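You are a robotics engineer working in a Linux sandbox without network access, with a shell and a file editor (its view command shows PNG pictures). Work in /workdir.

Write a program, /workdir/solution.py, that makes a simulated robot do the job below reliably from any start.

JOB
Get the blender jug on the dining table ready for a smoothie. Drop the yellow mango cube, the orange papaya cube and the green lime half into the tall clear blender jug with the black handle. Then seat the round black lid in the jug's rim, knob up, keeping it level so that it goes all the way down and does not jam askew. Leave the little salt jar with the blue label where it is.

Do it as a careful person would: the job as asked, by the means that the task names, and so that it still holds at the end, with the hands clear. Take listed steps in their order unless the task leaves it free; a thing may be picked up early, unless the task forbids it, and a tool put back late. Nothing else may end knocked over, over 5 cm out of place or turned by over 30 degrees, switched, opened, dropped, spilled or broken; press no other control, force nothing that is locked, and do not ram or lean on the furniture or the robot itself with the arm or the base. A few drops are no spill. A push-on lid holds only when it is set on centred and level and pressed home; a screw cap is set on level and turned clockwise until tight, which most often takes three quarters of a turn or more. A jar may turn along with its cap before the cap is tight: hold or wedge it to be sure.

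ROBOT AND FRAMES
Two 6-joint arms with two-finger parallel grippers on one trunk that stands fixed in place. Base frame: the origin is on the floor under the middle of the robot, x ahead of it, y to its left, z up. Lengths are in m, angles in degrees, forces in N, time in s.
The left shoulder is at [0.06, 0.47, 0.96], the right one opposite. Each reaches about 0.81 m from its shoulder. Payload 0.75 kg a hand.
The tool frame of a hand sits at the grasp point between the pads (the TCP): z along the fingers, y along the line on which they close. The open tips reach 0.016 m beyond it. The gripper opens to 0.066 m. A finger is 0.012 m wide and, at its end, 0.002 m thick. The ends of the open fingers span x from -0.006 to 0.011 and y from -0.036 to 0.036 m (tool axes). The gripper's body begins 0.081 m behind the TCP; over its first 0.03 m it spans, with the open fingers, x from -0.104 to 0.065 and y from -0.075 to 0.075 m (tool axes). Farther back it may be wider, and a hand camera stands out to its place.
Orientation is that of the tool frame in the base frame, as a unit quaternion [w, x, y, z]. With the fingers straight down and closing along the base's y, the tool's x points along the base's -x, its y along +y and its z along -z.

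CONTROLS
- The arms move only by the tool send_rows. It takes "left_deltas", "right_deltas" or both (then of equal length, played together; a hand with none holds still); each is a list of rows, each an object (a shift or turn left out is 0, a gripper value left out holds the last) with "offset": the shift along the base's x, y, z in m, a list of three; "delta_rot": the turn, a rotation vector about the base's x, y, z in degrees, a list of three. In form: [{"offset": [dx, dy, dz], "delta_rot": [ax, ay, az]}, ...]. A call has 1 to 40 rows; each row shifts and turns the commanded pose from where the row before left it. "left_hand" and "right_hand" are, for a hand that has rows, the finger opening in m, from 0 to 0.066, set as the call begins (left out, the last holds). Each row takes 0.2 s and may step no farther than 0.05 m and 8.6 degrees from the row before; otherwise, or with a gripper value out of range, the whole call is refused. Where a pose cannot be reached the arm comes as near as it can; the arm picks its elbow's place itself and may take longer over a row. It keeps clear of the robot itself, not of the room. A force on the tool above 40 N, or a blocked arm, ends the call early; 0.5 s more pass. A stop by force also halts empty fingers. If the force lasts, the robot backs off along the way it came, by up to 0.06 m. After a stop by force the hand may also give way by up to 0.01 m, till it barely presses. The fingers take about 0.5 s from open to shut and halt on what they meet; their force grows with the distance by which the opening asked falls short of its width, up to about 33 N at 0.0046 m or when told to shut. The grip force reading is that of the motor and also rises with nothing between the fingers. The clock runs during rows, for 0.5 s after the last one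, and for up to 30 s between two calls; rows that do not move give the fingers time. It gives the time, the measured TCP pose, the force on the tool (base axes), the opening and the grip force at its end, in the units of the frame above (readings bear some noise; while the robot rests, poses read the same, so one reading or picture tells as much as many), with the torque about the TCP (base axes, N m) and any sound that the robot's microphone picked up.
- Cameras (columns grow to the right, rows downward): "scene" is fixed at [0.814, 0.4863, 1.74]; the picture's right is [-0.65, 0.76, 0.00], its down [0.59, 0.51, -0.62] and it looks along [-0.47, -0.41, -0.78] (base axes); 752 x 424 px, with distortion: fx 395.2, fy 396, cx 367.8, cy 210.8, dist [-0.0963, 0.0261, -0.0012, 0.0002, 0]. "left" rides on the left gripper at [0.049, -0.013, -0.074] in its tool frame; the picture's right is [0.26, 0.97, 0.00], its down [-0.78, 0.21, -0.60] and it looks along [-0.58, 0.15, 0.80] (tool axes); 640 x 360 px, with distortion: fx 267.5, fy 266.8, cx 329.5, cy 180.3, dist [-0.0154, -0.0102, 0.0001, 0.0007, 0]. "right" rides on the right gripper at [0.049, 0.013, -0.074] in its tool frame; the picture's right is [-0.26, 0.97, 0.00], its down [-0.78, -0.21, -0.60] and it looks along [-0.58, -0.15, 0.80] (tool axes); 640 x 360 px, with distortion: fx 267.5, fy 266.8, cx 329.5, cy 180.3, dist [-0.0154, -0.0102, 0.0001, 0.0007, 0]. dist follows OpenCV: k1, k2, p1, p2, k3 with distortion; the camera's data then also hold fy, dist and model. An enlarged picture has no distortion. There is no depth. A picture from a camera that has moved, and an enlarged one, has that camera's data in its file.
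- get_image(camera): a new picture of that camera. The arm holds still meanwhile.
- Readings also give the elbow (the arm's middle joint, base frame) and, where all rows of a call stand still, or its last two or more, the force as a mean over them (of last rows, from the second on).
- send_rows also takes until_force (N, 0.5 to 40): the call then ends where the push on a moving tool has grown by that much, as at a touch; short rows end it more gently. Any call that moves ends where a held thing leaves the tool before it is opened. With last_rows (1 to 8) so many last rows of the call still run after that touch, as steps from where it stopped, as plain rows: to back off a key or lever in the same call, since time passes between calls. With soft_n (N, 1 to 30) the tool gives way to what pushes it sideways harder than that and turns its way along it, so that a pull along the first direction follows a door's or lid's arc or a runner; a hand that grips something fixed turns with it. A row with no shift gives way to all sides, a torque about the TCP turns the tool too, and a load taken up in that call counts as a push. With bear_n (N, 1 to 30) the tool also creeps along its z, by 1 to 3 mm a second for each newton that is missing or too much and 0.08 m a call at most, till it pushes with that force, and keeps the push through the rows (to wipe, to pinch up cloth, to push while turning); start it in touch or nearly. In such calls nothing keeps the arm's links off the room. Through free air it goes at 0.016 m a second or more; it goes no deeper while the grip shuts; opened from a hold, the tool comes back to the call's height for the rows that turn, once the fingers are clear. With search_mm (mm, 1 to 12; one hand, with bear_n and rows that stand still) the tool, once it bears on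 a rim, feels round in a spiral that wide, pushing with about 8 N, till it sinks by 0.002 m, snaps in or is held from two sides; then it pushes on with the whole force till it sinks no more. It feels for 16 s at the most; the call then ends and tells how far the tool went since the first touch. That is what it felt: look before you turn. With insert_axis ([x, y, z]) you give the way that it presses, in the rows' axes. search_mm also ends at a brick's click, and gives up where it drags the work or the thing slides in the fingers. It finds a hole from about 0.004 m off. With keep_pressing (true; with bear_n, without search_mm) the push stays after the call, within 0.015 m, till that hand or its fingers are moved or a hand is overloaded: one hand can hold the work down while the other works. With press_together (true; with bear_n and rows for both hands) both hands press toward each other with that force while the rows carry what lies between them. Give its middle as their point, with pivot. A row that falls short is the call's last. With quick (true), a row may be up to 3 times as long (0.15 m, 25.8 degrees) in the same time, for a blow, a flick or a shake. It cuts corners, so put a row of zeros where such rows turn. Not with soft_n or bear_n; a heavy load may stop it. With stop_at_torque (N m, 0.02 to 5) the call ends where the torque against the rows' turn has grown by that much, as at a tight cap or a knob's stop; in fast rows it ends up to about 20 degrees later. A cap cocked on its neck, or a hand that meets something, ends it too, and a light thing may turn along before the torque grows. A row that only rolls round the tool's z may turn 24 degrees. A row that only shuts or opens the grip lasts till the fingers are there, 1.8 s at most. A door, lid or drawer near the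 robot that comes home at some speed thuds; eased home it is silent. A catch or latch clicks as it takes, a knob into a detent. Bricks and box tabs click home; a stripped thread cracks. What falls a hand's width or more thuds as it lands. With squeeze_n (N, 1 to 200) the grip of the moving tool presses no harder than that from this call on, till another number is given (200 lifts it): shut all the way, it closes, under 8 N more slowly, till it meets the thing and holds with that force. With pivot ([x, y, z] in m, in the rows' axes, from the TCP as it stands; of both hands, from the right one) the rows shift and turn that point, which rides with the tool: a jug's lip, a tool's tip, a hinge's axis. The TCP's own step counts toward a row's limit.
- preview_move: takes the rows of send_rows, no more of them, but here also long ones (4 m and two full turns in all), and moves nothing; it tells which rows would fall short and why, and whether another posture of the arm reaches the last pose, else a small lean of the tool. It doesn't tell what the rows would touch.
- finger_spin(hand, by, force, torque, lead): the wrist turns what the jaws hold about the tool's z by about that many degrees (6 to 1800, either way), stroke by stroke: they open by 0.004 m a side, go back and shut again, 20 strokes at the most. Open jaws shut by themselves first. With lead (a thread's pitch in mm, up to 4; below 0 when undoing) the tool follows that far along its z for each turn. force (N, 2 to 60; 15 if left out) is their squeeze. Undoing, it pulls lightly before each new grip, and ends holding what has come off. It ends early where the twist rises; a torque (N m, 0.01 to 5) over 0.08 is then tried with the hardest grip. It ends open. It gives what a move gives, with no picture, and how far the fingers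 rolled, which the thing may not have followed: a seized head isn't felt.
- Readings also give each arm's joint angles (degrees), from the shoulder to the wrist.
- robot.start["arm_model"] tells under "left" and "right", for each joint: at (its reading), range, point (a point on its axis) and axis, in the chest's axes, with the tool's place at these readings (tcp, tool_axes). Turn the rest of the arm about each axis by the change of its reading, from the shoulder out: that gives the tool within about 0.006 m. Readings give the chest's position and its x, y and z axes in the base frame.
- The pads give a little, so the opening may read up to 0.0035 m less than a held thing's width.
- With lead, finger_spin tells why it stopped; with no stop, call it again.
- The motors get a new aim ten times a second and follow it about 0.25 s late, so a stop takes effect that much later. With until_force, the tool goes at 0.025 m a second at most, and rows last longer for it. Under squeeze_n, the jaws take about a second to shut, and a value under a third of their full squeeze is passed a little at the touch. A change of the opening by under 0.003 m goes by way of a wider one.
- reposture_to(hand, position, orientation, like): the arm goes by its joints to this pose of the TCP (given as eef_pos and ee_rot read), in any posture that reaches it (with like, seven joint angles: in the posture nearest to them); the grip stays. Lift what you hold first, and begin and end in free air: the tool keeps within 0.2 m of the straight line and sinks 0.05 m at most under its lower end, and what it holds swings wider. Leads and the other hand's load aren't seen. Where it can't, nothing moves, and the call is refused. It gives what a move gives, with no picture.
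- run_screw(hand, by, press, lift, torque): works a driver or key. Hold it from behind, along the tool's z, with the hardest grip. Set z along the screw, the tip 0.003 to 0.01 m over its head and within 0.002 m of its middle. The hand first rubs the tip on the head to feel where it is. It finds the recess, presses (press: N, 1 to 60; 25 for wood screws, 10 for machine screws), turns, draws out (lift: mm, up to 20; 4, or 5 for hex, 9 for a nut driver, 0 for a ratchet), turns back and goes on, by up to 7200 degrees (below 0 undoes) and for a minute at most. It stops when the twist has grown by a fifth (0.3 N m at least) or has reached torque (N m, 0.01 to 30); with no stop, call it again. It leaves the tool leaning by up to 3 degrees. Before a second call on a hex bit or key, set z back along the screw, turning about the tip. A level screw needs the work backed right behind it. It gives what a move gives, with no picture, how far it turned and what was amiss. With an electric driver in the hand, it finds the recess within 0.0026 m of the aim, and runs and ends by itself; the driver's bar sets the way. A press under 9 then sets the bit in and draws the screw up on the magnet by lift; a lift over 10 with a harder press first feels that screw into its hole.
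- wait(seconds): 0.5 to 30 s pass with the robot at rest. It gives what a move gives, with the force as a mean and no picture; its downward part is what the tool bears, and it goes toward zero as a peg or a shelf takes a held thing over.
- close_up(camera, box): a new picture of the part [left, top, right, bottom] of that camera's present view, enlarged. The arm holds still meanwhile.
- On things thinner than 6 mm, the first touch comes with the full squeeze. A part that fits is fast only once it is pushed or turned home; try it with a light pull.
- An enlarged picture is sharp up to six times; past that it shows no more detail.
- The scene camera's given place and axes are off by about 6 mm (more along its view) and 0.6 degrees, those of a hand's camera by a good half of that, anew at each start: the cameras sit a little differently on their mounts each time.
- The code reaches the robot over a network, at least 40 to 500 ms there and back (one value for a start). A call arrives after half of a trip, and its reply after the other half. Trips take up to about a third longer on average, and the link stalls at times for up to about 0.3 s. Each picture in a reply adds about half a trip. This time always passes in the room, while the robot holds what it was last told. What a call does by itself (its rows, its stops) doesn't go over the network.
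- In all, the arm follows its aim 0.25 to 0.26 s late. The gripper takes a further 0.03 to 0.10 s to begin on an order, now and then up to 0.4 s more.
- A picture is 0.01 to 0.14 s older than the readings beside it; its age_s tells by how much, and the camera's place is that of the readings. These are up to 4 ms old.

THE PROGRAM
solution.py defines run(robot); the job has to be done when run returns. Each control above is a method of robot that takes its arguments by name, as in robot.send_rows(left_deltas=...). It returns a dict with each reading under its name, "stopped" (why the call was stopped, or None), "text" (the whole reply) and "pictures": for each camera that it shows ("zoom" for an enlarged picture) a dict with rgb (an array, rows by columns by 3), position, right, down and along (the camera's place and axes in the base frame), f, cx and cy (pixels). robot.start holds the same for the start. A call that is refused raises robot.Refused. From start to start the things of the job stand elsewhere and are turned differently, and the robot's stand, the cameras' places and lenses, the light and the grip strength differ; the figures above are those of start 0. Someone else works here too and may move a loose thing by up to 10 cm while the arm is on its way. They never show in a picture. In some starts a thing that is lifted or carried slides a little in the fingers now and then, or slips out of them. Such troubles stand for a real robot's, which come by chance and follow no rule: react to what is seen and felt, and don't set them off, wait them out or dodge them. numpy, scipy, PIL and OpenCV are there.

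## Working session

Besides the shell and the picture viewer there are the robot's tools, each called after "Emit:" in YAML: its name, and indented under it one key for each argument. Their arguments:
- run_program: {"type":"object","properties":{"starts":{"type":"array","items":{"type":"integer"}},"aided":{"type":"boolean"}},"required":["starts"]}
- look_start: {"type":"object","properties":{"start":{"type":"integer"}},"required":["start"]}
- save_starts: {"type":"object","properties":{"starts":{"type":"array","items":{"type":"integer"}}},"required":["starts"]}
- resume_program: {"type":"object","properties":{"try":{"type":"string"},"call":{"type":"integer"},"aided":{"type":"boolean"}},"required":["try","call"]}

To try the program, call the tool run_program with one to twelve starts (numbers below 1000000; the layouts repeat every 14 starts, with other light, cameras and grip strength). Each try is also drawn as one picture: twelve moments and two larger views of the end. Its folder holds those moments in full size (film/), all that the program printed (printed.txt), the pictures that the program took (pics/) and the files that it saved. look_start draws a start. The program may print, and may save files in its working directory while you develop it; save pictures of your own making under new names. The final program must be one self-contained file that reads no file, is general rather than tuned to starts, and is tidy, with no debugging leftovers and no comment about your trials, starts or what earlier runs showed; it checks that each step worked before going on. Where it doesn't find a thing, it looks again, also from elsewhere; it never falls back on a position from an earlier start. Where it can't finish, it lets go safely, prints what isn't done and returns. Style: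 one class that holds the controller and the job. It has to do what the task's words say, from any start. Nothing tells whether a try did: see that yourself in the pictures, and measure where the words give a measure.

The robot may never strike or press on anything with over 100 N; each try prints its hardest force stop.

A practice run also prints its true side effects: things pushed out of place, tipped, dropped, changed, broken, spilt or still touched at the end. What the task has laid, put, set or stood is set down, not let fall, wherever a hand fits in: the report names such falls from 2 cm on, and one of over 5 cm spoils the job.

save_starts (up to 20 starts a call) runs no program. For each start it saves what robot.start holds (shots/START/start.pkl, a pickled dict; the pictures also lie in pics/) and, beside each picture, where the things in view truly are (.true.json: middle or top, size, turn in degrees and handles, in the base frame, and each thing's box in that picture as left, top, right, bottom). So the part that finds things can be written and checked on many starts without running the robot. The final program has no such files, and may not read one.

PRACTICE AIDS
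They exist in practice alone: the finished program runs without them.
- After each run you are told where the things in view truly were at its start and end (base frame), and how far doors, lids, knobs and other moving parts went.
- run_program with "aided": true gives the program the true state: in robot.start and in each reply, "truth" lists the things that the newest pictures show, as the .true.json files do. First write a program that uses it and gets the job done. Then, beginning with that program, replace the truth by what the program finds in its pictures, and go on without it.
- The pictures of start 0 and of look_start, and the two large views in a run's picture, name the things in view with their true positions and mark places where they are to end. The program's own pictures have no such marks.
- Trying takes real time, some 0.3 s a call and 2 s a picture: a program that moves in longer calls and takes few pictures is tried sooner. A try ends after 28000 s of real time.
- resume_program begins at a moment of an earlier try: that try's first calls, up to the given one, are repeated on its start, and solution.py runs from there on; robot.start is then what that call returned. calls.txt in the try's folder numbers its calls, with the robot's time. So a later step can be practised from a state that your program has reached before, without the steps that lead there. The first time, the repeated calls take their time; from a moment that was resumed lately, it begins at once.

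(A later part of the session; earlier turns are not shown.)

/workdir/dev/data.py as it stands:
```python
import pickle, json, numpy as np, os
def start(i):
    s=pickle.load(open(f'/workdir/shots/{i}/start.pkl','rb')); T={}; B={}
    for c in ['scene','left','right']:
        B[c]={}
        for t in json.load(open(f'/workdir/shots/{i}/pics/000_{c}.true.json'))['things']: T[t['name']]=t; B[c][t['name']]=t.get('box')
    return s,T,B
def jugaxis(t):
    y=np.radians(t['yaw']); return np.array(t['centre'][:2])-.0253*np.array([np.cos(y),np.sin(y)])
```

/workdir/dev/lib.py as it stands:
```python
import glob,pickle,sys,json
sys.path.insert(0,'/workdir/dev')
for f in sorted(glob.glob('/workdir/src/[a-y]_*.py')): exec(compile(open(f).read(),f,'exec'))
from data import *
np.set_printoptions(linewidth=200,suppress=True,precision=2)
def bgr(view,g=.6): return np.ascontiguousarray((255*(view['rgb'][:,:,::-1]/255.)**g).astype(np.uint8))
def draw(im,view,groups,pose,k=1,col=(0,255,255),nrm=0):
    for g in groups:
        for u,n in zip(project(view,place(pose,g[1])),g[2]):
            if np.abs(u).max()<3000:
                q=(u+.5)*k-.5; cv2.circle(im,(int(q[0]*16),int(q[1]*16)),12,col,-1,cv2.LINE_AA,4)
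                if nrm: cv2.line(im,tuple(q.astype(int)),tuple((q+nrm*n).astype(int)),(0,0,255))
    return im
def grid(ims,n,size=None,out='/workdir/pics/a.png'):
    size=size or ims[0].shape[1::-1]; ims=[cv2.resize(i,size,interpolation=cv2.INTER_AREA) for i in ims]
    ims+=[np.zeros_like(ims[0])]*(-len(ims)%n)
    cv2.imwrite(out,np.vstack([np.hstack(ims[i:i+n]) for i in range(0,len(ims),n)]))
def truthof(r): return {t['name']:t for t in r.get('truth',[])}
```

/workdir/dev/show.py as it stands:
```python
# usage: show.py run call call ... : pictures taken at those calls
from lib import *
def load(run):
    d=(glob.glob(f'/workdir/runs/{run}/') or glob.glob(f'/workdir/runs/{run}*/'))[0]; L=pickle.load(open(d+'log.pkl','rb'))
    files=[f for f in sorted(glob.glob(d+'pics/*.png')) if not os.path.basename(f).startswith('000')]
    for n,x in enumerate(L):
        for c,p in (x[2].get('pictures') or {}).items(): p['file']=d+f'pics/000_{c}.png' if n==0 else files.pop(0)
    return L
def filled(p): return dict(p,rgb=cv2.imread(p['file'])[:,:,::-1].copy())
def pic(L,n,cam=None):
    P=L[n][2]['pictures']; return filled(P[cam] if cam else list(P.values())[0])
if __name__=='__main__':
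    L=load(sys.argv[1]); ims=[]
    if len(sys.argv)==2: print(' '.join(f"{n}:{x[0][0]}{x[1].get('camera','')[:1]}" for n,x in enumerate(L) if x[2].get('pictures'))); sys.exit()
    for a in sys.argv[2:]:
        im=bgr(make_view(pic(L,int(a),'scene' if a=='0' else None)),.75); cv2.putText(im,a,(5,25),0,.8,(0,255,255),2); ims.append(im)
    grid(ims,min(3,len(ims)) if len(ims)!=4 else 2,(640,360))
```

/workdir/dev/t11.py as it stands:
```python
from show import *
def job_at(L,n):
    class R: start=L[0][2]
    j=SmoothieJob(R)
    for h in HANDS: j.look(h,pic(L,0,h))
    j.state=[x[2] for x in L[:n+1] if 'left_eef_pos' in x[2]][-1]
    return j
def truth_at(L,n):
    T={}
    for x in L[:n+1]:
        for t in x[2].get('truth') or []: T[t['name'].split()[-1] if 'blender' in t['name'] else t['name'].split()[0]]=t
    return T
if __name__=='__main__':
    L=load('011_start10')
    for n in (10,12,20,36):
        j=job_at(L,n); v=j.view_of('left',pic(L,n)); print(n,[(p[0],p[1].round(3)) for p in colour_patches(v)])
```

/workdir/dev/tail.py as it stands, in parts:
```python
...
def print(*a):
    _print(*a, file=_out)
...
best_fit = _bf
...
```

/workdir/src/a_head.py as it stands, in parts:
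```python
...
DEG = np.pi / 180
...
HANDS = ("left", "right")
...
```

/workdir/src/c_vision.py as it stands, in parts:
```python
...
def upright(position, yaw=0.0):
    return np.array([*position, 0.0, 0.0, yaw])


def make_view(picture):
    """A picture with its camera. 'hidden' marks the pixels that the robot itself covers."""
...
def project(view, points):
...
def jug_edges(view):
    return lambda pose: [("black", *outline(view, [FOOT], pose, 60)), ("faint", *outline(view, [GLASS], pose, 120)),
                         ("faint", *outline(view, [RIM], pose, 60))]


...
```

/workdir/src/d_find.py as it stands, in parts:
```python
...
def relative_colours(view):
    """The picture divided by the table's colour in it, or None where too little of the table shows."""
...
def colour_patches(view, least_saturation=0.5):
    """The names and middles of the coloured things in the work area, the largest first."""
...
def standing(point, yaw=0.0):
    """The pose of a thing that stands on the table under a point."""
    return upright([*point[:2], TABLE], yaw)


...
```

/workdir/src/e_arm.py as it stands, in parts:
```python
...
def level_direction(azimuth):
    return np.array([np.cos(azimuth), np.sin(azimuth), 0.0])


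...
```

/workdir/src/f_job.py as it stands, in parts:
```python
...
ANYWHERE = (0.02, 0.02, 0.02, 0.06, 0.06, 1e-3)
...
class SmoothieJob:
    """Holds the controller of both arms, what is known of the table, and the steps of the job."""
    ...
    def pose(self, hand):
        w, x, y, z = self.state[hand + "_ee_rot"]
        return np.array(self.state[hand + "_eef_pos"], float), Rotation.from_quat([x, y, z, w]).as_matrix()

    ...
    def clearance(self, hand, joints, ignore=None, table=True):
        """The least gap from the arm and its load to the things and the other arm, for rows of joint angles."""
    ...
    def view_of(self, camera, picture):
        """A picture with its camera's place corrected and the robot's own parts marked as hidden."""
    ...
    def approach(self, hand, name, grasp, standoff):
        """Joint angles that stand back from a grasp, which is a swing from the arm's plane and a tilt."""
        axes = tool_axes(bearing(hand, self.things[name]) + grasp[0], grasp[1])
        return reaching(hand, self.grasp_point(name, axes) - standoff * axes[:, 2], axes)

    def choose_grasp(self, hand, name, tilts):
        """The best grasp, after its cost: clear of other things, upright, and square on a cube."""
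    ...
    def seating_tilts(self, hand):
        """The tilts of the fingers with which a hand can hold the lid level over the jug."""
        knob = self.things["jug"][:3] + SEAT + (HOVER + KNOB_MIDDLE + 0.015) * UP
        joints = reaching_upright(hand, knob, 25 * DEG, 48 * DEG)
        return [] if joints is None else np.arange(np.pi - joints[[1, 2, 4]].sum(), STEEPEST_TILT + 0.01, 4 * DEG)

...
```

```bash
cd /workdir; cut -c1-200 runs/017_start77/trace.txt | sed -n 1,60p; echo; cut -c1-200 runs/017_start48/trace.txt | tail -32
```

```text
[  2 t  0.0] survey lime(11.8 -7.5 0.0) salt(641.7 193.4 820.0) mango(1.7 -3.8 0.0) lid(2.2 -4.9 0.5) jug(-2.5 -4.5 0.0) papaya(0.0 -7.3 0.0) shift (0.0 0.0 4.1) h2
[  7 t  5.1] look_closely l mango tilt 0 in tool (-3.7 5.2 114.8) vs true (2.2 5.6 1.4) lean/yaw (0.2 0.1 41.9) share 0.91
[  9 t  9.1] look_closely l mango tilt 1 in tool (-1.9 -1.5 42.7) vs true (1.6 3.2 -1.8) lean/yaw (-0.1 -0.2 41.0) share 0.86
[ 11 t 11.0] look_closely l mango tilt 1 in tool (-0.4 -1.6 1.8) vs true (1.2 1.5 -3.4) lean/yaw (0.0 -0.3 40.6) share 0.88
[ 13 t 15.6] grip mango -> True width 0.0274
[ 15 t 19.5] rim_from_fruit correction (0.6 -3.6 -0.0) tool-rim (-1.4 3.9 77.9) TRUE (2.5 4.1 79.0)
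[ 18 t 22.2] rim_from_fruit correction (0.1 -4.7 0.0) tool-rim (-1.5 -1.9 49.4) TRUE (1.5 -2.9 50.0)
   .. call 19 heard thud DROP mango z 1.075 r 3 tilt 70 jug moved (0.0 0.0 0.0)
[ 19 t 23.8] release l at (593.6 -36.1 1073.9) tilt 70 jug est (-3.0 0.7 0.0) shift (-0.5 5.2 4.1)
[ 27 t 37.2] look_closely l papaya tilt 21 in tool (3.5 8.0 131.5) vs true (2.1 3.8 -5.1) lean/yaw (0.1 0.0 150.7) share 0.92
[ 30 t 41.3] look_closely l papaya tilt 10 in tool (0.9 -2.9 39.1) vs true (-0.3 0.6 -4.5) lean/yaw (0.1 0.0 150.4) share 0.86
[ 32 t 43.4] look_closely l papaya tilt 10 in tool (-0.8 0.2 0.7) vs true (0.7 -1.0 -4.2) lean/yaw (0.1 0.1 150.4) share 0.91
[ 34 t 48.8] grip papaya -> True width 0.0243
[ 37 t 54.2] rim_from_fruit correction (-1.8 -2.9 0.0) tool-rim (2.0 2.4 71.1) TRUE (4.5 4.1 70.0)
[ 39 t 56.0] rim_from_fruit correction (-1.1 -4.7 -0.0) tool-rim (-0.2 2.4 51.8) TRUE (3.5 2.1 51.0)
   .. call 40 heard thud DROP papaya z 1.076 r 4 tilt 59 jug moved (0.0 0.0 0.0)
[ 40 t 57.6] release l at (595.4 -30.6 1076.6) tilt 70 jug est (-1.5 1.9 0.0) shift (0.6 6.2 4.1)
[ 48 t 70.8] look_closely l lime tilt 1 in tool (16.8 1.3 133.1) vs true (4.6 8.5 -5.7) lean/yaw (0.0 -0.0 0.0) share 0.89
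[ 50 t 73.3] look_closely l lime tilt 0 in tool (-3.5 -5.8 38.1) vs true (2.6 3.2 -3.1) lean/yaw (0.0 0.0 0.0) share 0.88
[ 52 t 74.5] look_closely l lime tilt 0 in tool (1.3 -0.0 37.6) vs true (2.8 3.5 -2.2) lean/yaw (-0.0 0.0 0.0) share 0.83
[ 54 t 76.8] look_closely l lime tilt 1 in tool (-0.4 -1.1 2.4) vs true (2.4 1.9 -3.2) lean/yaw (0.1 0.1 0.0) share 0.82
   !! call 56 STOPPED stopped in row 6 (left hand): the held thing left the tool; the commanded pose is now the measured one
[ 57 t 81.5] grip lime -> True width 0.013
[ 62 t 91.8] move l ok=True calls 5 at (585.8 -24.7 1103.1) err (-0.4 0.5 3.1)
[ 63 t 93.1] release l at (585.0 -24.8 1104.9) tilt 70 jug est (-12.3 4.8 0.0) shift (-9.3 9.4 4.1)
[ 68 t102.7] look_closely l lime tilt 1 in tool (0.3 3.9 118.4) vs true (4.7 7.3 -6.9) lean/yaw (0.0 0.0 -0.0) share 0.92
[ 70 t105.2] look_closely l lime tilt 0 in tool (-0.1 -5.0 38.3) vs true (3.0 3.5 -3.5) lean/yaw (0.0 0.0 -0.0) share 0.82
[ 73 t107.3] look_closely l lime tilt 0 in tool (-0.2 -0.8 39.2) vs true (3.2 3.4 -3.0) lean/yaw (0.0 0.0 0.0) share 0.86
[ 75 t109.6] look_closely l lime tilt 0 in tool (-0.7 -1.6 -0.2) vs true (2.8 1.7 -3.0) lean/yaw (0.1 0.1 0.0) share 0.74
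[ 77 t113.6] grip lime -> True width 0.05
[ 80 t120.7] rim_from_fruit correction (7.3 -3.4 -0.0) tool-rim (-6.2 2.2 70.7) TRUE (-7.5 4.1 72.0)
[ 82 t122.3] rim_from_fruit correction (6.1 -3.4 -0.0) tool-rim (-0.7 -1.7 40.2) TRUE (-2.5 1.1 41.0)
   .. call 83 heard thud DROP lime z 1.066 r 3 tilt 68 jug moved (0.0 0.0 0.0)
[ 83 t123.9] release l at (591.6 -31.1 1062.8) tilt 68 jug est (-12.4 4.0 0.0) shift (-9.9 8.3 4.1)
[ 90 t137.1] look_closely r lid tilt 53 in tool (7.1 -16.9 129.0) vs true (3.3 -9.3 -5.9) lean/yaw (-0.1 -0.2 -0.0) share 0.86
[ 92 t140.3] look_closely r lid tilt 54 in tool (-0.9 -1.0 39.6) vs true (5.0 -8.3 -2.9) lean/yaw (0.1 0.6 -0.0) share 0.69
[ 94 t145.2] look_closely r lid tilt 53 in tool (-2.0 1.6 0.3) vs true (6.6 -7.1 -1.9) lean/yaw (-0.5 1.4 -0.0) share 0.63
[ 96 t151.1] grip lid -> True width 0.0492
[103 t159.2] post_watcher scene (1.9 -6.9 -5.5) (-0.1 -1.2) left (2.2 10.1 -5.6) (2.6 -0.6) 0.82/201 0.87/212
[107 t166.0] measure_lid (-0.7 -4.0 44.1)(-2.0 -0.2) TRUE (-1.5 -2.9 45.5) tilt 1 | s (2.5 -2.5 46.1)(-1.8 -0.5) 0.92/87 0.78/131 | l (-5.8 -1.9 47.0)(-1.8 0.0) 0.84/91 0.84/163
[112 t170.7] measure_lid (0.3 0.9 19.2)(0.9 -0.2) TRUE (-0.5 1.1 20.5) tilt 1 | s (2.1 1.5 20.9)(-0.0 -0.1) 0.92/87 0.78/111 | l (0.3 0.2 19.3)(1.4 -0.6) 0.88/94 0.84/148
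[115 t174.2] measure_lid (-0.2 -1.8 -1.9)(-0.7 -0.1) TRUE (-0.5 -0.9 -0.5) tilt 0 | s (1.9 -1.1 0.4)(-1.3 0.1) 0.91/86 0.80/97 | l (0.4 -2.8 -2.3)(-0.3 -0.5) 0.91/96 0.83/114
[118 t175.9] measure_lid (0.4 -0.5 -0.9)(0.2 -0.6) TRUE (-0.5 0.1 0.5) tilt 1 | s (2.6 0.1 1.4)(-0.4 -0.4) 0.92/87 0.76/93 | l (1.1 -1.5 -1.3)(0.6 -1.0) 0.92/98 0.82/114
[119 t177.2] press_lid_home -> True
[120 t178.8] release r at (597.0 -40.0 1059.3) tilt 54 jug est (3.1 -4.0 3.9) shift (5.6 -2.4 4.1)
[124 t185.2] measure_lid (0.1 -0.5 -2.0)(-0.5 -0.0) TRUE (-0.5 0.1 -0.5) tilt 0 | s (1.2 0.0 -0.8)(-1.0 0.4) 0.94/117 0.79/95 | l (1.1 -1.8 -2.7)(-0.2 -0.5) 0.88/117 0.80/110
The lid is seated.
pictures 54 calls 125 time 189.5

   .. call 87 heard thud DROP lime z 1.043 r 7 tilt 48 jug moved (0.0 0.0 0.0)
[ 87 t140.8] release l at (546.1 -3.3 1044.1) tilt 48 jug est (1.6 7.5 0.0) shift (-15.8 20.6 -3.4)
[ 90 t148.1] survey  LOST {'salt'}
[ 91 t148.1] survey  LOST {'salt'}
[ 93 t152.8] survey  LOST {'salt'}
[ 94 t152.8] look_closely r lid tilt 25 in tool (1.3 -0.2 113.6) vs true (-1.8 3.3 1.6) lean/yaw (0.7 3.6 -0.0) share 0.85
[ 96 t155.4] look_closely r lid tilt 25 in tool (4.5 -3.3 37.6) vs true (-0.3 -0.7 1.3) lean/yaw (1.1 3.4 -0.0) share 0.91
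[100 t160.4] move r ok=True calls 4 at (494.5 -234.2 903.2) err (-0.8 0.4 -0.2)
[101 t160.4] look_closely r lid tilt 25 in tool (-0.7 -1.0 39.9) vs true (0.0 -0.3 1.6) lean/yaw (1.1 3.5 -0.0) share 0.88
[105 t166.5] move r ok=True calls 4 at (504.0 -220.7 867.1) err (-0.3 -1.1 -0.3)
[106 t166.5] look_closely r lid tilt 25 in tool (-2.1 -1.8 1.2) vs true (1.5 -1.3 1.0) lean/yaw (1.1 3.1 -0.0) share 0.84
[108 t170.6] grip lid -> True width 0.0503
[111 t180.9] release r at (347.3 97.6 865.6) tilt 25 jug est (-0.6 0.7 0.0) shift (-18.0 13.3 -3.4)
[112 t182.8] put_down -> True
[114 t190.3] survey  LOST {'salt'}
[117 t197.9] survey  LOST {'salt'}
[118 t197.9] look_closely r lid tilt 49 in tool (5.1 -11.8 123.5) vs true (8.8 -8.3 -6.6) lean/yaw (-0.9 3.0 0.0) share 0.88
[121 t202.1] look_closely r lid tilt 49 in tool (1.0 0.5 37.7) vs true (8.4 -9.9 -5.2) lean/yaw (-0.0 2.0 -0.0) share 0.85
[124 t206.4] look_closely r lid tilt 49 in tool (0.1 1.1 -0.4) vs true (8.2 -9.5 -4.5) lean/yaw (-0.0 2.4 -0.0) share 0.74
[126 t212.2] grip lid -> True width 0.0496
[128 t216.8] survey  LOST {'salt'}
[133 t223.2] post_watcher scene (8.8 -7.4 -1.6) (0.0 -0.8) left (-14.7 6.5 -8.0) (-0.0 3.4) 0.89/217 0.82/201
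[138 t234.9] move r ok=True calls 5 at (552.0 -28.7 1100.8) err (0.4 0.0 -3.9)
[140 t234.9] measure_lid (8.7 -3.2 40.4)(-2.3 -0.4) TRUE (7.7 -3.3 41.5) tilt 2 | s (9.3 -0.8 43.5)(-2.4 0.1) 0.95/89 0.82/120 | l (8.5 -3.4 40.6)(-2.1 -0.7) 0.96/111 0.79/155
[147 t243.4] measure_lid (0.3 -1.0 22.9)(0.4 -0.1) TRUE (-1.3 -1.3 24.5) tilt 1 | s (-0.2 -2.8 20.2)(-0.3 0.5) 0.87/82 0.82/102 | l (0.1 -0.9 23.0)(0.7 -0.5) 0.91/103 0.80/145
[150 t247.6] measure_lid (-0.3 1.3 -0.9)(-0.1 -0.4) TRUE (-1.3 0.7 0.5) tilt 1 | s (0.1 3.3 1.6)(0.0 0.0) 0.94/90 0.81/79 | l (0.2 0.4 -1.1)(-0.1 -0.9) 0.94/101 0.77/107
[153 t249.8] measure_lid (-0.1 1.8 -1.6)(-0.4 0.2) TRUE (-0.3 1.7 -0.5) tilt 0 | s (0.6 4.7 2.4)(-0.1 0.7) 0.95/89 0.82/79 | l (0.7 0.7 -2.1)(-0.4 -0.3) 0.94/101 0.77/106
[154 t251.9] press_lid_home -> True
[155 t253.6] release r at (544.2 -26.3 1060.3) tilt 51 jug est (1.7 -4.7 2.6) shift (-8.9 5.6 -3.4)
[159 t260.2] measure_lid (0.4 1.8 -1.8)(-0.6 0.2) TRUE (-0.3 1.7 -0.5) tilt 0 | s (0.2 1.4 -2.6)(-0.9 0.8) 0.91/114 0.81/78 | l (0.8 1.2 -2.1)(-0.4 -0.3) 0.91/121 0.75/104
The lid is seated.
pictures 61 calls 160 time 264.9
```

```bash
cd /workdir/dev; cat > t16.py <<'E'
from t11 import *
L=load('017_start33')
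for n in range(80,86):
    name,kw,r=L[n]
    print(n,name,{k:(v if 'deltas' not in k else len(v)) for k,v in kw.items()},r.get('time'),r.get('left_gripper_width'),r.get('left_finger_force'),r.get('left_ft_force'),r.get('stopped'),[ (t['centre'],t['tilt']) for t in r.get('truth') or [] if 'lid' in t['name']])
L=load('017_start77')
for n in range(55,64):
    name,kw,r=L[n]
    print(n,name,{k:(v if 'deltas' not in k else len(v)) for k,v in kw.items()},r.get('time'),r.get('left_gripper_width'),r.get('left_finger_force'),r.get('left_ft_force'),r.get('stopped'))
E
python3 t16.py; python3 show.py 017_start2; python3 show.py 017_start33
```

```text
80 send_rows {'left_deltas': 2} 141.0 0.0659 0.1 [-10.4, 28.1, 2.5] None [([0.366, -0.21, 0.839], 0)]
81 get_image {'camera': 'left'} None None None None None [([0.366, -0.21, 0.839], 0)]
82 send_rows {'left_deltas': 2, 'left_hand': 0.0, 'squeeze_n': 200} 145.3 0.0505 21.9 [-10.0, 19.1, 3.4] None [([0.366, -0.21, 0.84], 0)]
83 send_rows {'left_deltas': 5} 147.2 0.0 0.1 [9.2, -19.2, -5.5] None [([0.372, -0.205, 0.839], 0)]
84 send_rows {'left_deltas': 2, 'left_hand': 0.066} 148.6 0.0659 0.0 [4.6, -6.9, -5.8] None [([0.372, -0.205, 0.839], 0)]
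85 send_rows {'left_deltas': 35} 156.4 0.0659 0.1 [12.3, -0.3, 9.8] None [([0.372, -0.205, 0.839], 0)]
55 send_rows {'left_deltas': 2, 'left_hand': 0.0, 'squeeze_n': 15} 78.8 0.0491 13.9 [-3.0, 2.5, 2.0] None
56 send_rows {'left_deltas': 7} 80.5 0.0331 0.1 [1.2, 0.0, 6.2] stopped in row 6 (left hand): the held thing left the tool; the commanded pose is now the measured one
57 send_rows {'left_deltas': 2, 'left_hand': 0.0} 81.5 0.013 0.0 [-1.4, 0.7, 2.3] None
58 send_rows {'left_deltas': 25} 87.7 0.0003 0.0 [-19.2, 19.9, -6.5] None
59 send_rows {'left_deltas': 2} 88.6 0.0003 0.1 [0.2, -2.5, -7.0] None
60 send_rows {'left_deltas': 2} 89.6 0.0003 0.0 [22.5, -22.2, 5.0] None
61 send_rows {'left_deltas': 2} 90.6 0.0003 0.0 [4.4, -2.5, 6.2] None
62 send_rows {'left_deltas': 3} 91.8 0.0003 0.1 [-0.2, 1.0, -8.4] None
63 send_rows {'left_deltas': 2, 'left_hand': 0.066} 93.1 0.0659 0.0 [11.0, -9.4, -0.8] None
0:s 1:cs 2:gs 3:gs 4:gs 6:gs 7:gl 9:gl 11:gl 15:gl 19:gs 21:gs 25:gs 26:gs 28:gs 29:gl 32:gl 35:gl 38:gl 42:gs 44:gs 48:gs 49:gs 51:gs 52:gl 54:gl 57:gs 58:gl 60:gl 63:gl 67:gl 72:gs 75:gs 79:gs 80:gs 82:gs 83:gr 85:gr 88:gr 92:gs 95:gl 96:cs 97:cl 100:cs 101:cl 104:cs 105:cl 107:cs 108:cl 110:cs 111:cl 116:cs 117:cl
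0:s 1:cs 2:gs 3:gs 4:gs 6:gs 7:gl 10:gl 12:gl 14:gl 18:gs 20:gs 24:gs 25:gs 27:gs 28:gl 33:gl 35:gl 37:gl 42:gs 44:gs 48:gs 49:gs 51:gs 52:gl 54:gl 57:gl 59:gl 64:gs 66:gs 70:gs 71:gs 74:gs 75:gl 78:gl 81:gl 86:gs 89:gs 90:gl 93:gl 95:gl 100:gs 103:gr 104:cs 105:cr 108:cs 109:cr 112:cs 113:cr 119:cs 120:cr 122:cs 123:cr 125:cs 126:cr 131:cs 132:cr
```

```bash
cd /workdir/dev; python3 show.py 017_start2 92 95 96 97; cat lib.py; cat t14.py
```

```text
import glob,pickle,sys,json
sys.path.insert(0,'/workdir/dev')
for f in sorted(glob.glob('/workdir/src/[a-y]_*.py')): exec(compile(open(f).read(),f,'exec'))
from data import *
np.set_printoptions(linewidth=200,suppress=True,precision=2)
def bgr(view,g=.6): return np.ascontiguousarray((255*(view['rgb'][:,:,::-1]/255.)**g).astype(np.uint8))
def draw(im,view,groups,pose,k=1,col=(0,255,255),nrm=0):
    for g in groups:
        for u,n in zip(project(view,place(pose,g[1])),g[2]):
            if np.abs(u).max()<3000:
                q=(u+.5)*k-.5; cv2.circle(im,(int(q[0]*16),int(q[1]*16)),12,col,-1,cv2.LINE_AA,4)
                if nrm: cv2.line(im,tuple(q.astype(int)),tuple((q+nrm*n).astype(int)),(0,0,255))
    return im
def grid(ims,n,size=None,out='/workdir/pics/a.png'):
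    size=size or ims[0].shape[1::-1]; ims=[cv2.resize(i,size,interpolation=cv2.INTER_AREA) for i in ims]
    ims+=[np.zeros_like(ims[0])]*(-len(ims)%n)
    cv2.imwrite(out,np.vstack([np.hstack(ims[i:i+n]) for i in range(0,len(ims),n)]))
def truthof(r): return {t['name']:t for t in r.get('truth',[])}
from t13 import *
rng=np.random.default_rng(0)
for run,n,v,T in lid_looks():
    e=lid_edges(v,True); out=[]
    for rep in range(4):
        p=upright([*T['centre'][:2],.82]); g=p.copy(); g[:2]+=rng.normal(size=2)*.01; t0=time.time()
        b=best_fit(v,e,[g],(0.02,0.02,0.012,.06,.06,1e-3),.012,150)
        out.append('%s %.2f/%d/%d'%(np.round((b.pose[:3]-p[:3])*1e3).astype(int),b.share,b.found,b.score))
    print(run[4:],n,' | '.join(out))
```

View /workdir/pics/a.png

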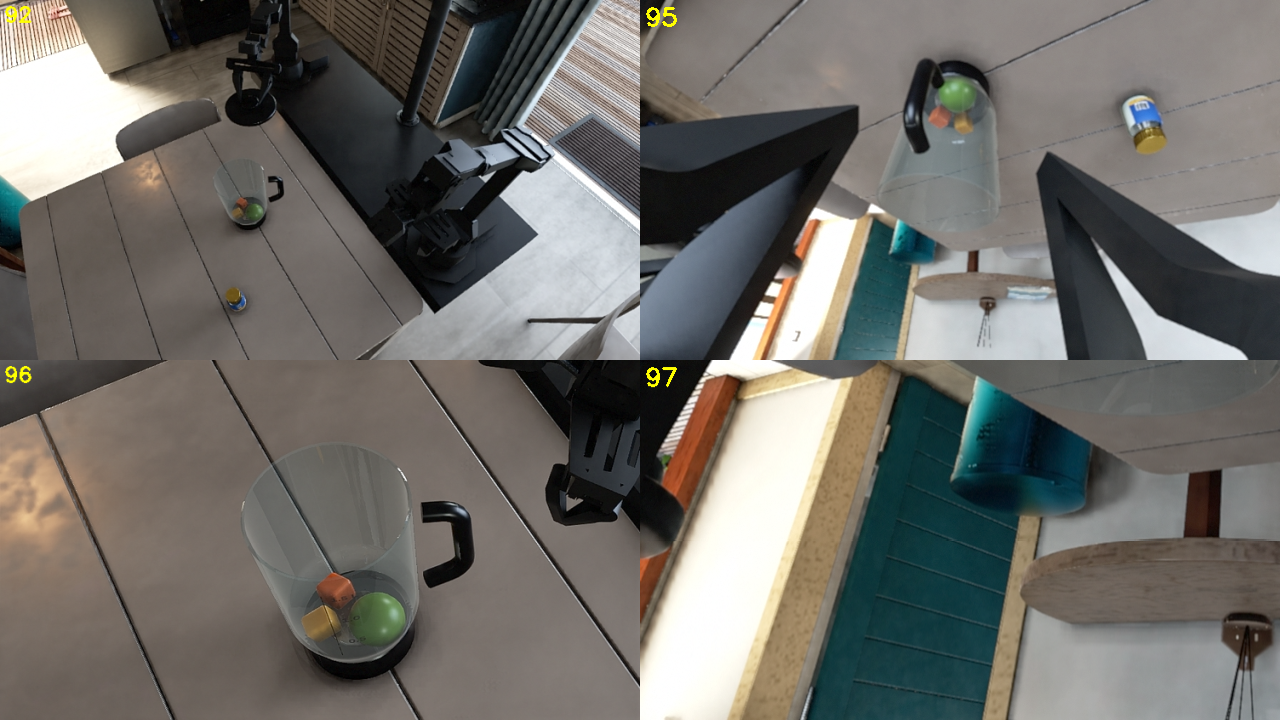

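```bash
cd /workdir/dev; cat t13.py | head -30; cat > t17.py <<'E'
from t11 import *
import os,time
from multiprocessing import Pool
def watcher_looks():
    out=[]
    for d in sorted(glob.glob('/workdir/runs/01[1-7]_*')):
        if not os.path.exists(d+'/log.pkl'): continue
        run=os.path.basename(d); L=load(run)
        for n in range(1,len(L)-2):
            if L[n][0]=='wait' and L[n+1][0]=='get_image' and L[n+1][1]['camera'] in HANDS: out.append((run,n+1))
    return out
def one(a):
    run,n=a; L=load(run); j=job_at(L,n); cam=L[n][1]['camera']; T=truth_at(L,n)
    if 'jug' not in T: return ''
    t=T['jug']; c=np.array(t['centre'])-.0253*level_direction(t['yaw']*DEG); c[2]=.82
    v=j.view_of(cam,pic(L,n)); rng=np.random.default_rng(1); s=f'{run[4:]} {n} {cam[0]}'
    for retries in (12,100):
        s+=' ||'
        for rep in range(3):
            g=upright(c); g[:2]+=np.random.default_rng(rep).normal(size=2)*.008; t0=time.time()
            b=best_fit(v,jug_edges(v),[g],ANYWHERE,.012,retries)
            s+=' %s %.2f/%d'%(np.round((b.pose[:3]-c)*1e3).astype(int),b.share,b.found)
    return s+' %.1fs'%(time.time()-t0)
if __name__=='__main__':
    with Pool(8) as p:
        for s in p.map(one,watcher_looks()): print(s)
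E
nproc; python3 t17.py
```

```text
from t11 import *
import re,time
def lid_looks(pat='01[1-9]_start*'):
    for d in sorted(glob.glob('/workdir/runs/'+pat)):
        if not os.path.exists(d+'/log.pkl'): continue
        rows=[(int(m[1]),m[2]) for m in re.finditer(r'\[ *(\d+) t *[\d.]+\] look_closely (\w) lid',open(d+('/trace.txt' if os.path.exists(d+'/trace.txt') else '/printed.txt')).read())]
        L=load(os.path.basename(d)+'/'[:0]) if 0 else None
        import show
        L=show.load(os.path.basename(d))
        for n,h in rows:
            h={'l':'left','r':'right'}[h]; j=job_at(L,n); yield os.path.basename(d),n,j.view_of(h,pic(L,n)),truth_at(L,n)['lid']
if __name__=='__main__':
  rng=np.random.default_rng(0)
  for run,n,v,T in lid_looks():
    p=upright([*T['centre'][:2],.82]); e=lid_edges(v,True); t0=time.time()
    sig=(0.02,0.02,0.012,.06,.06,1e-3)
    fits=[]
    for d in itertools.product((-1,0,1),repeat=3):
        g=p.copy(); g[:3]+=v['axes']@np.array(d)*.015
        pose,cov,sup=fit_edges(v,e,g,sig,.012/pixel_size(v,g[:3])); s,f=np.sum(sup,0); fits.append((f*f/(s+5),f/(s+5),f,pose,cov))
    fits.sort(key=lambda x:-x[0]); b=fits[0]
    good=[x for x in fits if np.linalg.norm(x[3][:3]-b[3][:3])<.006]; bad=[x for x in fits if np.linalg.norm(x[3][:3]-b[3][:3])>.012]
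    print(run,n,np.round((b[3][:3]-p[:3])*1e3),np.round(b[3][3:5]/DEG,1),'%.2f'%b[1],b[2],'n good',len(good),'best bad',bad and ('%.2f'%bad[0][1],int(bad[0][2])),'sd',np.round(1e3*np.sqrt(np.diag(b[4])[:3]),1),'%.1fs'%(time.time()-t0))
2
start1 85 l || [-19  -5  -3] 0.84/207 [-19  -5  -3] 0.85/208 [-19  -5  -3] 0.84/207 || [-19  -5  -3] 0.84/207 [-19  -5  -3] 0.85/208 [-19  -5  -3] 0.84/207 0.1s
start12 94 l || [-7  6 -2] 0.84/207 [-7  6 -2] 0.84/206 [-7  6 -2] 0.84/207 || [-7  6 -2] 0.84/207 [-7  6 -2] 0.84/206 [-7  6 -2] 0.84/207 0.2s
start13 119 r || [-14   4   1] 0.88/215 [-14   4   1] 0.88/215 [-14   4   1] 0.89/217 || [-14   4   1] 0.88/215 [-14   4   1] 0.88/215 [-14   4   1] 0.89/217 0.1s
start5 127 r || [-2  4  6] 0.81/199 [-2  4  6] 0.80/197 [-2  4  6] 0.81/198 || [-2  4  6] 0.81/199 [-2  4  6] 0.80/197 [-2  4  6] 0.81/198 0.0s
start9 81 l || [-3 -3  2] 0.73/180 [-3 -3  2] 0.73/180 [-3 -3  2] 0.73/180 || [-3 -3  2] 0.75/184 [-3 -3  2] 0.75/184 [-3 -3  2] 0.75/184 4.5s
start10 113 r || [12 -2  7] 0.76/185 [12 -2  7] 0.76/185 [12 -2  7] 0.76/185 || [12 -2  7] 0.76/186 [12 -2  7] 0.76/185 [12 -2  7] 0.76/186 4.4s
start11 116 l || [3 5 1] 0.85/209 [3 5 1] 0.85/209 [3 5 1] 0.85/208 || [3 5 1] 0.85/209 [3 5 1] 0.85/209 [3 5 1] 0.85/208 0.0s
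start13 105 r || [-11   5   2] 0.76/186 [-11   5   2] 0.76/185 [-11   5   2] 0.76/186 || [-11   5   2] 0.76/187 [-11   5   2] 0.76/186 [-11   5   2] 0.76/187 4.4s
start2 95 l || [-9  1 -3] 0.78/191 [-9  1 -3] 0.79/194 [-9  1 -3] 0.78/192 || [-9  1 -3] 0.79/194 [-9  1 -3] 0.79/194 [-9  1 -3] 0.79/194 4.4s
start3 95 l || [-12  -7   4] 0.78/190 [-12  -7   4] 0.77/188 [-12  -7   4] 0.77/189 || [-12  -7   4] 0.78/190 [-12  -7   4] 0.78/190 [-12  -7   4] 0.78/190 4.4s
start4 100 l || [14  6  2] 0.83/203 [14  7  2] 0.83/203 [14  6  2] 0.84/205 || [14  6  2] 0.83/203 [14  7  2] 0.83/203 [14  6  2] 0.84/205 0.0s
start5 84 r || [-2  5  6] 0.80/195 [-2  5  6] 0.79/193 [-2  5  6] 0.79/193 || [-2  5  6] 0.80/196 [-2  5  6] 0.80/195 [-2  5  6] 0.80/195 4.4s
start6 130 l || [-14   6  -9] 0.83/203 [-14   6  -9] 0.83/204 [-14   6  -9] 0.82/202 || [-14   6  -9] 0.83/203 [-14   6  -9] 0.83/204 [-14   6  -9] 0.82/202 0.3s
start8 80 l || [ 5 -6  8] 0.79/193 [ 7 -8  3] 0.73/180 [ 5 -6  8] 0.75/183 || [ 5 -6  8] 0.79/193 [ 7 -8  3] 0.74/181 [ 4 -6  9] 0.77/188 4.4s
start19 103 r || [-1  8  5] 0.78/192 [-1  8  5] 0.79/193 [-1  8  5] 0.78/192 || [-1  7  6] 0.81/198 [-1  7  6] 0.81/198 [-1  7  6] 0.80/196 3.4s
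start2 95 l || [-9  1 -3] 0.76/186 [-9  1 -3] 0.76/185 [-9  1 -3] 0.76/186 || [-9  1 -3] 0.76/187 [-9  1 -3] 0.77/189 [-9  1 -3] 0.76/187 2.1s
start24 87 r || [9 0 7] 0.88/216 [9 0 7] 0.88/216 [9 2 8] 0.82/201 || [9 0 7] 0.88/216 [9 0 7] 0.88/216 [9 2 8] 0.82/201 0.0s
start27 105 r || [-14   1   1] 0.80/197 [-14   1   1] 0.80/197 [-14   1   1] 0.81/198 || [-14   1   1] 0.80/197 [-14   1   1] 0.80/197 [-14   1   1] 0.81/198 0.0s
start33 103 r || [-2  7  5] 0.74/182 [-2  7  5] 0.74/182 [-2  7  5] 0.75/183 || [-2  6  5] 0.75/183 [-2  6  5] 0.75/184 [-2  7  5] 0.75/183 2.2s
start48 131 l || [-14   6  -8] 0.82/202 [-14   6  -8] 0.82/202 [-14   6  -8] 0.82/202 || [-14   6  -8] 0.82/202 [-14   6  -8] 0.82/202 [-14   6  -8] 0.82/202 0.2s
start53 78 l || [2 8 1] 0.91/223 [2 8 1] 0.91/223 [2 7 1] 0.91/223 || [2 8 1] 0.91/223 [2 8 1] 0.91/223 [2 7 1] 0.91/223 0.1s
start55 107 r || [-18  -7   5] 0.79/193 [-3 -2  2] 0.52/127 [-18  -7   5] 0.79/193 || [-18  -7   5] 0.79/194 [-18  -7   5] 0.79/194 [-18  -7   5] 0.79/194 1.9s
start6 98 l || [-15   6 -10] 0.82/202 [-14   6 -10] 0.83/204 [-15   6 -10] 0.83/203 || [-15   6 -10] 0.82/202 [-14   6 -10] 0.83/204 [-15   6 -10] 0.83/203 0.1s
start63 81 l || [ 2 13 -6] 0.80/197 [ 2 13 -6] 0.80/197 [ 2 13 -6] 0.81/198 || [ 2 13 -6] 0.80/197 [ 2 13 -6] 0.80/197 [ 2 13 -6] 0.81/198 0.1s
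start76 118 l || [-15   6 -10] 0.78/191 [-15   6 -10] 0.78/192 [-15   5 -10] 0.78/192 || [-15   5 -10] 0.79/193 [-15   6 -10] 0.79/194 [-15   6 -10] 0.79/193 1.8s
start77 101 l || [ 3 10 -6] 0.82/202 [ 3 10 -6] 0.82/202 [ 3 10 -6] 0.83/203 || [ 3 10 -6] 0.82/202 [ 3 10 -6] 0.82/202 [ 3 10 -6] 0.83/203 0.0s
```

```bash
cd /workdir/dev; head -1 ../runs/017_start48/trace.txt; cat > t18.py <<'E'
from t11 import *
L=load('017_start48'); j=job_at(L,91); T=truth_at(L,91)
print({k:(v['centre'],v.get('yaw')) for k,v in T.items()})
t=T['jug']; c=np.array(t['centre'])-.0253*level_direction(t['yaw']*DEG); c[2]=.82
j.things['jug']=upright(c); j.handle=np.array([t['yaw']*DEG]); j.things['lid']=standing(T['lid']['centre'])
for dx in (0,-.018):
  j.things['jug'][:2]=c[:2]+(dx,-dx); j.things['lid']=standing(np.array(T['lid']['centre'])+(dx,-dx,0))
  for h in HANDS:
    tl=j.seating_tilts(h); print(h,np.array(tl)/DEG,j.choose_grasp(h,'lid',tl))
    for t_ in tl: print('  ',[None if (a:=j.approach(h,'lid',(0,t_),s)) is None else (np.round(a/DEG).astype(int).tolist(),round(j.clearance(h,a,'lid',False)[0],3)) for s in (-.01,.13)])
E
python3 t18.py
```

```text
[  2 t  0.0] survey papaya(19.5 -14.9 0.0) lime(20.5 -13.4 0.0) jug(17.4 -13.0 0.0) lid(20.6 -13.4 0.5) mango(19.5 -16.7 0.0) shift (0.0 0.0 -3.4) h1
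{'mango': ([0.561, -0.047, 0.858], 29.0), 'jug': ([0.52, -0.019, 0.923], -177.0), 'papaya': ([0.578, -0.003, 0.86], -153.0), 'lime': ([0.521, -0.017, 0.863], -78.0), 'lid': ([0.505, -0.218, 0.839], 40.0), 'salt': ([0.64, 0.2, 0.862], 180.0), 'dining': ([0.68, 0.006, 0.41], 180.0)}
left [53. 57. 61.] (inf, None)
   [None, ([-57, 46, 57, 0, 25, 0], np.float64(-0.033))]
   [None, ([-57, 44, 64, 0, 15, 0], np.float64(-0.043))]
   [None, ([-57, 43, 70, 0, 6, 0], np.float64(-0.037))]
right [49. 53. 57. 61.] (np.float64(0.9902336853015576), (np.float64(0.0), np.float64(0.8552113334772216)))
   [([30, 22, 118, 0, -8, 0], np.float64(0.097)), ([30, -8, 135, 0, 3, 0], np.float64(0.184))]
   [([30, 22, 120, 0, -15, 0], np.float64(0.097)), ([30, -7, 140, 0, -5, 0], np.float64(0.189))]
   [([30, 23, 122, 0, -22, 0], np.float64(0.097)), ([30, -7, 144, 0, -15, 0], np.float64(0.194))]
   [([30, 24, 123, 0, -29, 0], np.float64(0.096)), ([30, -4, 148, 0, -24, 0], np.float64(0.197))]
left [49. 53. 57. 61.] (inf, None)
   [None, ([-57, 42, 59, 0, 29, 0], np.float64(-0.02))]
   [None, ([-57, 40, 67, 0, 20, 0], np.float64(-0.033))]
   [None, ([-57, 38, 74, 0, 11, 0], np.float64(-0.044))]
   [None, ([-57, 38, 79, 0, 2, 0], np.float64(-0.038))]
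right [49. 53. 57. 61.] (np.float64(0.9932532140082981), (np.float64(0.0), np.float64(0.8552113334772216)))
   [([32, 21, 119, 0, -9, 0], np.float64(0.098)), ([32, -9, 137, 0, 3, 0], np.float64(0.188))]
   [([32, 21, 121, 0, -16, 0], np.float64(0.098)), ([32, -9, 141, 0, -6, 0], np.float64(0.193))]
   [([32, 22, 123, 0, -23, 0], np.float64(0.098)), ([32, -8, 145, 0, -15, 0], np.float64(0.198))]
   [([32, 24, 125, 0, -29, 0], np.float64(0.097)), ([32, -6, 149, 0, -24, 0], np.float64(0.202))]
```

```bash
cd /workdir/dev; cat > replay.py <<'E'
from t11 import *
class Stop(Exception): pass
class Replay:
    class Refused(Exception): pass
    def __init__(s,run,until):
        s.L=load(run); s.n=0; s.until=until; s.start=s.fill(s.L[0][2])
    def fill(s,r):
        return dict(r,pictures={c:filled(p) for c,p in r['pictures'].items()}) if r.get('pictures') else r
    def __getattr__(s,name):
        def call(**kw):
            s.n+=1
            if s.n>s.until or s.n>=len(s.L): raise Stop()
            if s.L[s.n][0]!=name: print('DIVERGED',s.n,name,s.L[s.n][0]); raise Stop()
            return s.fill(s.L[s.n][2])
        return call
def replay(run,until,hook=None):
    r=Replay(run,until); j=SmoothieJob(r)
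    if hook: hook(j)
    try: j.run()
    except Stop: pass
    return j
E
cat > t19.py <<'E'
from replay import *
seen=[None]
def hook(j):
    f=j.look
    def look(*a,**k):
        s=j.things.get('salt'); s=None if s is None else tuple(np.round(s[:2],2))
        if s!=seen[0]: print(j.robot.n,'salt',s); seen[0]=s
        return f(*a,**k)
    j.look=look
j=replay('017_start48',91,hook)
print({k:v.round(3).tolist() for k,v in j.things.items()},j.lost,j.handle/DEG,j.failed_grasps)
for h in HANDS:
    tl=j.seating_tilts(h); print(h,np.array(tl)/DEG,j.choose_grasp(h,'lid',tl))
E
python3 t19.py
```

```text
6 salt (np.float64(0.6), np.float64(0.21))
24 salt (np.float64(0.54), np.float64(-0.21))
35 salt (np.float64(0.51), np.float64(-0.19))
45 salt (np.float64(0.52), np.float64(-0.19))
{'jug': [0.547, -0.01, 0.82, 0.0, 0.0, 0.0], 'lid': [0.51, -0.211, 0.82, 0.0, 0.0, 0.0], 'salt': [0.521, -0.191, 0.82, 0.0, 0.0, 0.0]} {'salt'} [180.] defaultdict(<class 'list'>, {'mango': [], 'papaya': [], 'lime': [], 'lid': []})
left [51. 55. 59.] (inf, None)
right [49. 53. 57. 61.] (inf, None)
```

```bash
cd /workdir/dev; python3 show.py 017_start48; cat > t20.py <<'E'
from replay import *
L=load('017_start48'); ims=[]
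for n in range(0,50):
    P=L[n][2].get('pictures') or {}
    if 'scene' in P:
        j=job_at(L,n); v=j.view_of('scene',pic(L,n,'scene')); ps=colour_patches(v); print(n,[(p[0],p[1].round(2).tolist()) for p in ps])
        if any(p[0]=='salt' and p[1][1]<0 for p in ps):
            u=project(v,np.array([.53,-.2,.86])).astype(int); im=bgr(v,.8)[max(u[1]-60,0):u[1]+60,u[0]-100:u[0]+100]; ims.append(im)
grid(ims[:4],2,(640,384))
E
python3 t20.py
```

```text
0:s 1:cs 2:gs 3:gs 5:gl 7:gs 9:gs 10:gl 12:gl 14:gl 16:gl 19:gl 23:gs 25:gs 29:gs 30:gs 33:gs 34:gl 36:gs 37:gl 41:gl 46:gl 50:gl 53:gl 58:gs 60:gs 64:gs 65:gs 67:gs 68:gl 70:gl 72:gl 77:gl 84:gs 86:gs 90:gs 91:gs 93:gs 94:gr 96:gr 101:gr 106:gr 114:gs 117:gs 118:gr 121:gr 124:gr 128:gs 131:gl 132:cs 133:cl 139:cs 140:cl 146:cs 147:cl 149:cs 150:cl 152:cs 153:cl 158:cs 159:cl
0 [('lime', [0.32, 0.22, 0.83]), ('mango', [0.33, 0.13, 0.83]), ('papaya', [0.43, 0.11, 0.83])]
2 [('lime', [0.32, 0.22, 0.83]), ('mango', [0.33, 0.13, 0.83]), ('papaya', [0.43, 0.11, 0.83])]
3 [('lime', [0.32, 0.22, 0.83]), ('mango', [0.33, 0.13, 0.83]), ('papaya', [0.43, 0.11, 0.83])]
7 [('lime', [0.32, 0.22, 0.83]), ('mango', [0.33, 0.13, 0.83]), ('papaya', [0.43, 0.11, 0.83])]
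9 [('lime', [0.32, 0.22, 0.83]), ('papaya', [0.43, 0.11, 0.83]), ('mango', [0.34, 0.13, 0.83])]
23 [('lime', [0.32, 0.22, 0.83]), ('salt', [0.54, -0.21, 0.9]), ('papaya', [0.43, 0.11, 0.83])]
25 [('lime', [0.32, 0.22, 0.83]), ('papaya', [0.43, 0.11, 0.83]), ('mango', [0.52, -0.19, 0.83])]
29 [('lime', [0.32, 0.22, 0.83]), ('papaya', [0.43, 0.11, 0.83]), ('salt', [0.59, -0.03, 0.9])]
30 [('lime', [0.32, 0.22, 0.83]), ('papaya', [0.43, 0.11, 0.83]), ('salt', [0.59, -0.03, 0.9])]
33 [('lime', [0.32, 0.22, 0.83]), ('papaya', [0.43, 0.11, 0.83]), ('salt', [0.59, -0.03, 0.9])]
36 [('lime', [0.32, 0.22, 0.83]), ('papaya', [0.43, 0.11, 0.83]), ('salt', [0.59, -0.03, 0.9])]
```

View /workdir/pics/a.png

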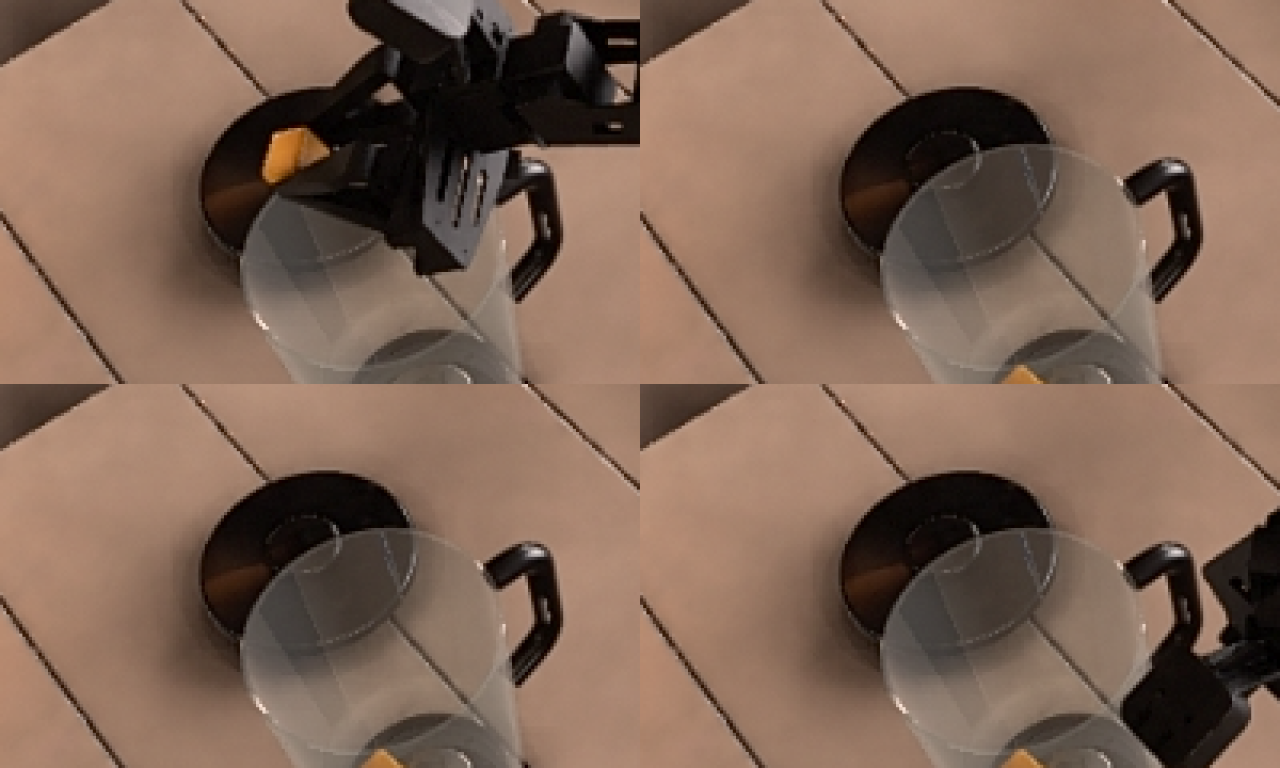

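```bash
cd /workdir/dev; sed -n '/def view_of/,/return view/p' ../src/f_job.py; cat t4.py; cat > t21.py <<'E'
from replay import *
L=load('017_start48'); ims=[]
for n in (0,29):
    j=job_at(L,n); v=j.view_of('scene',pic(L,n,'scene'))
    u=project(v,np.array([.64,.2,.88])).astype(int); ims.append(bgr(v,1)[max(u[1]-40,0):u[1]+40,u[0]-66:u[0]+66])
    rel=relative_colours(v); hsv=cv2.cvtColor(rel,cv2.COLOR_RGB2HSV); u=project(v,np.array([.655,.188,.905])).astype(int); print(u); print(hsv[u[1]-6:u[1]+7:3,u[0]-9:u[0]+10:3].transpose(2,0,1))
ims+=[bgr(make_view(pic(L,n,c)),1) for n,c in ((0,'scene'),(5,'left'))]
grid(ims,2,(640,384))
E
python3 t21.py
```

```text
    def view_of(self, camera, picture):
        """A picture with its camera's place corrected and the robot's own parts marked as hidden."""
        view = make_view(picture)
        if camera == "scene":
            view["origin"] += self.scene_shift
        else:
            position, axes = self.pose(camera)
            view["origin"] -= axes @ self.mount[camera].pose[:3]
            for side in (1, -1):
                corners = finger_outline(side, self.state[camera + "_gripper_width"])
                root = [corners[k] + (corners[k] - corners[tip]) * more for k, tip in ((0, 1), (4, 3)) for more in (0.3, 0.7, 1)]
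                paint(view, view["hidden"], position + np.vstack([corners, root]) @ axes.T, view["f"][0] / 70)
        ball = rounded_box((2, 2, 2), 1) - UP
        for hand in set(HANDS) - {camera}:
            middles, radii = arm_balls(hand, self.joints(hand), np.zeros((0, 4)))
            for middle, radius in zip(middles[0], radii):
                paint(view, view["hidden"], middle + ball * (radius + 0.008))
        return view
from lib import *
import collections
C=collections.Counter()
for i in range(80):
    s,T,B=start(i)
    for cam in ('scene','left','right'):
        v=make_view(s['pictures'][cam])
        for n,p in colour_patches(v):
            name='other'; c=project(v,p)
            for nm,b in B[cam].items():
                if b and 'blender' not in nm and b[0]<=c[0]<=b[2] and b[1]<=c[1]<=b[3] and (name=='other' or n in nm): name=nm
            C[cam,n,name]+=1
            if n not in name and (n,name)!=('salt','other'): print(i,cam,n,name,c,p)
print(sorted(C.items()))
[274 432]
[]
[274 432]
[]
```

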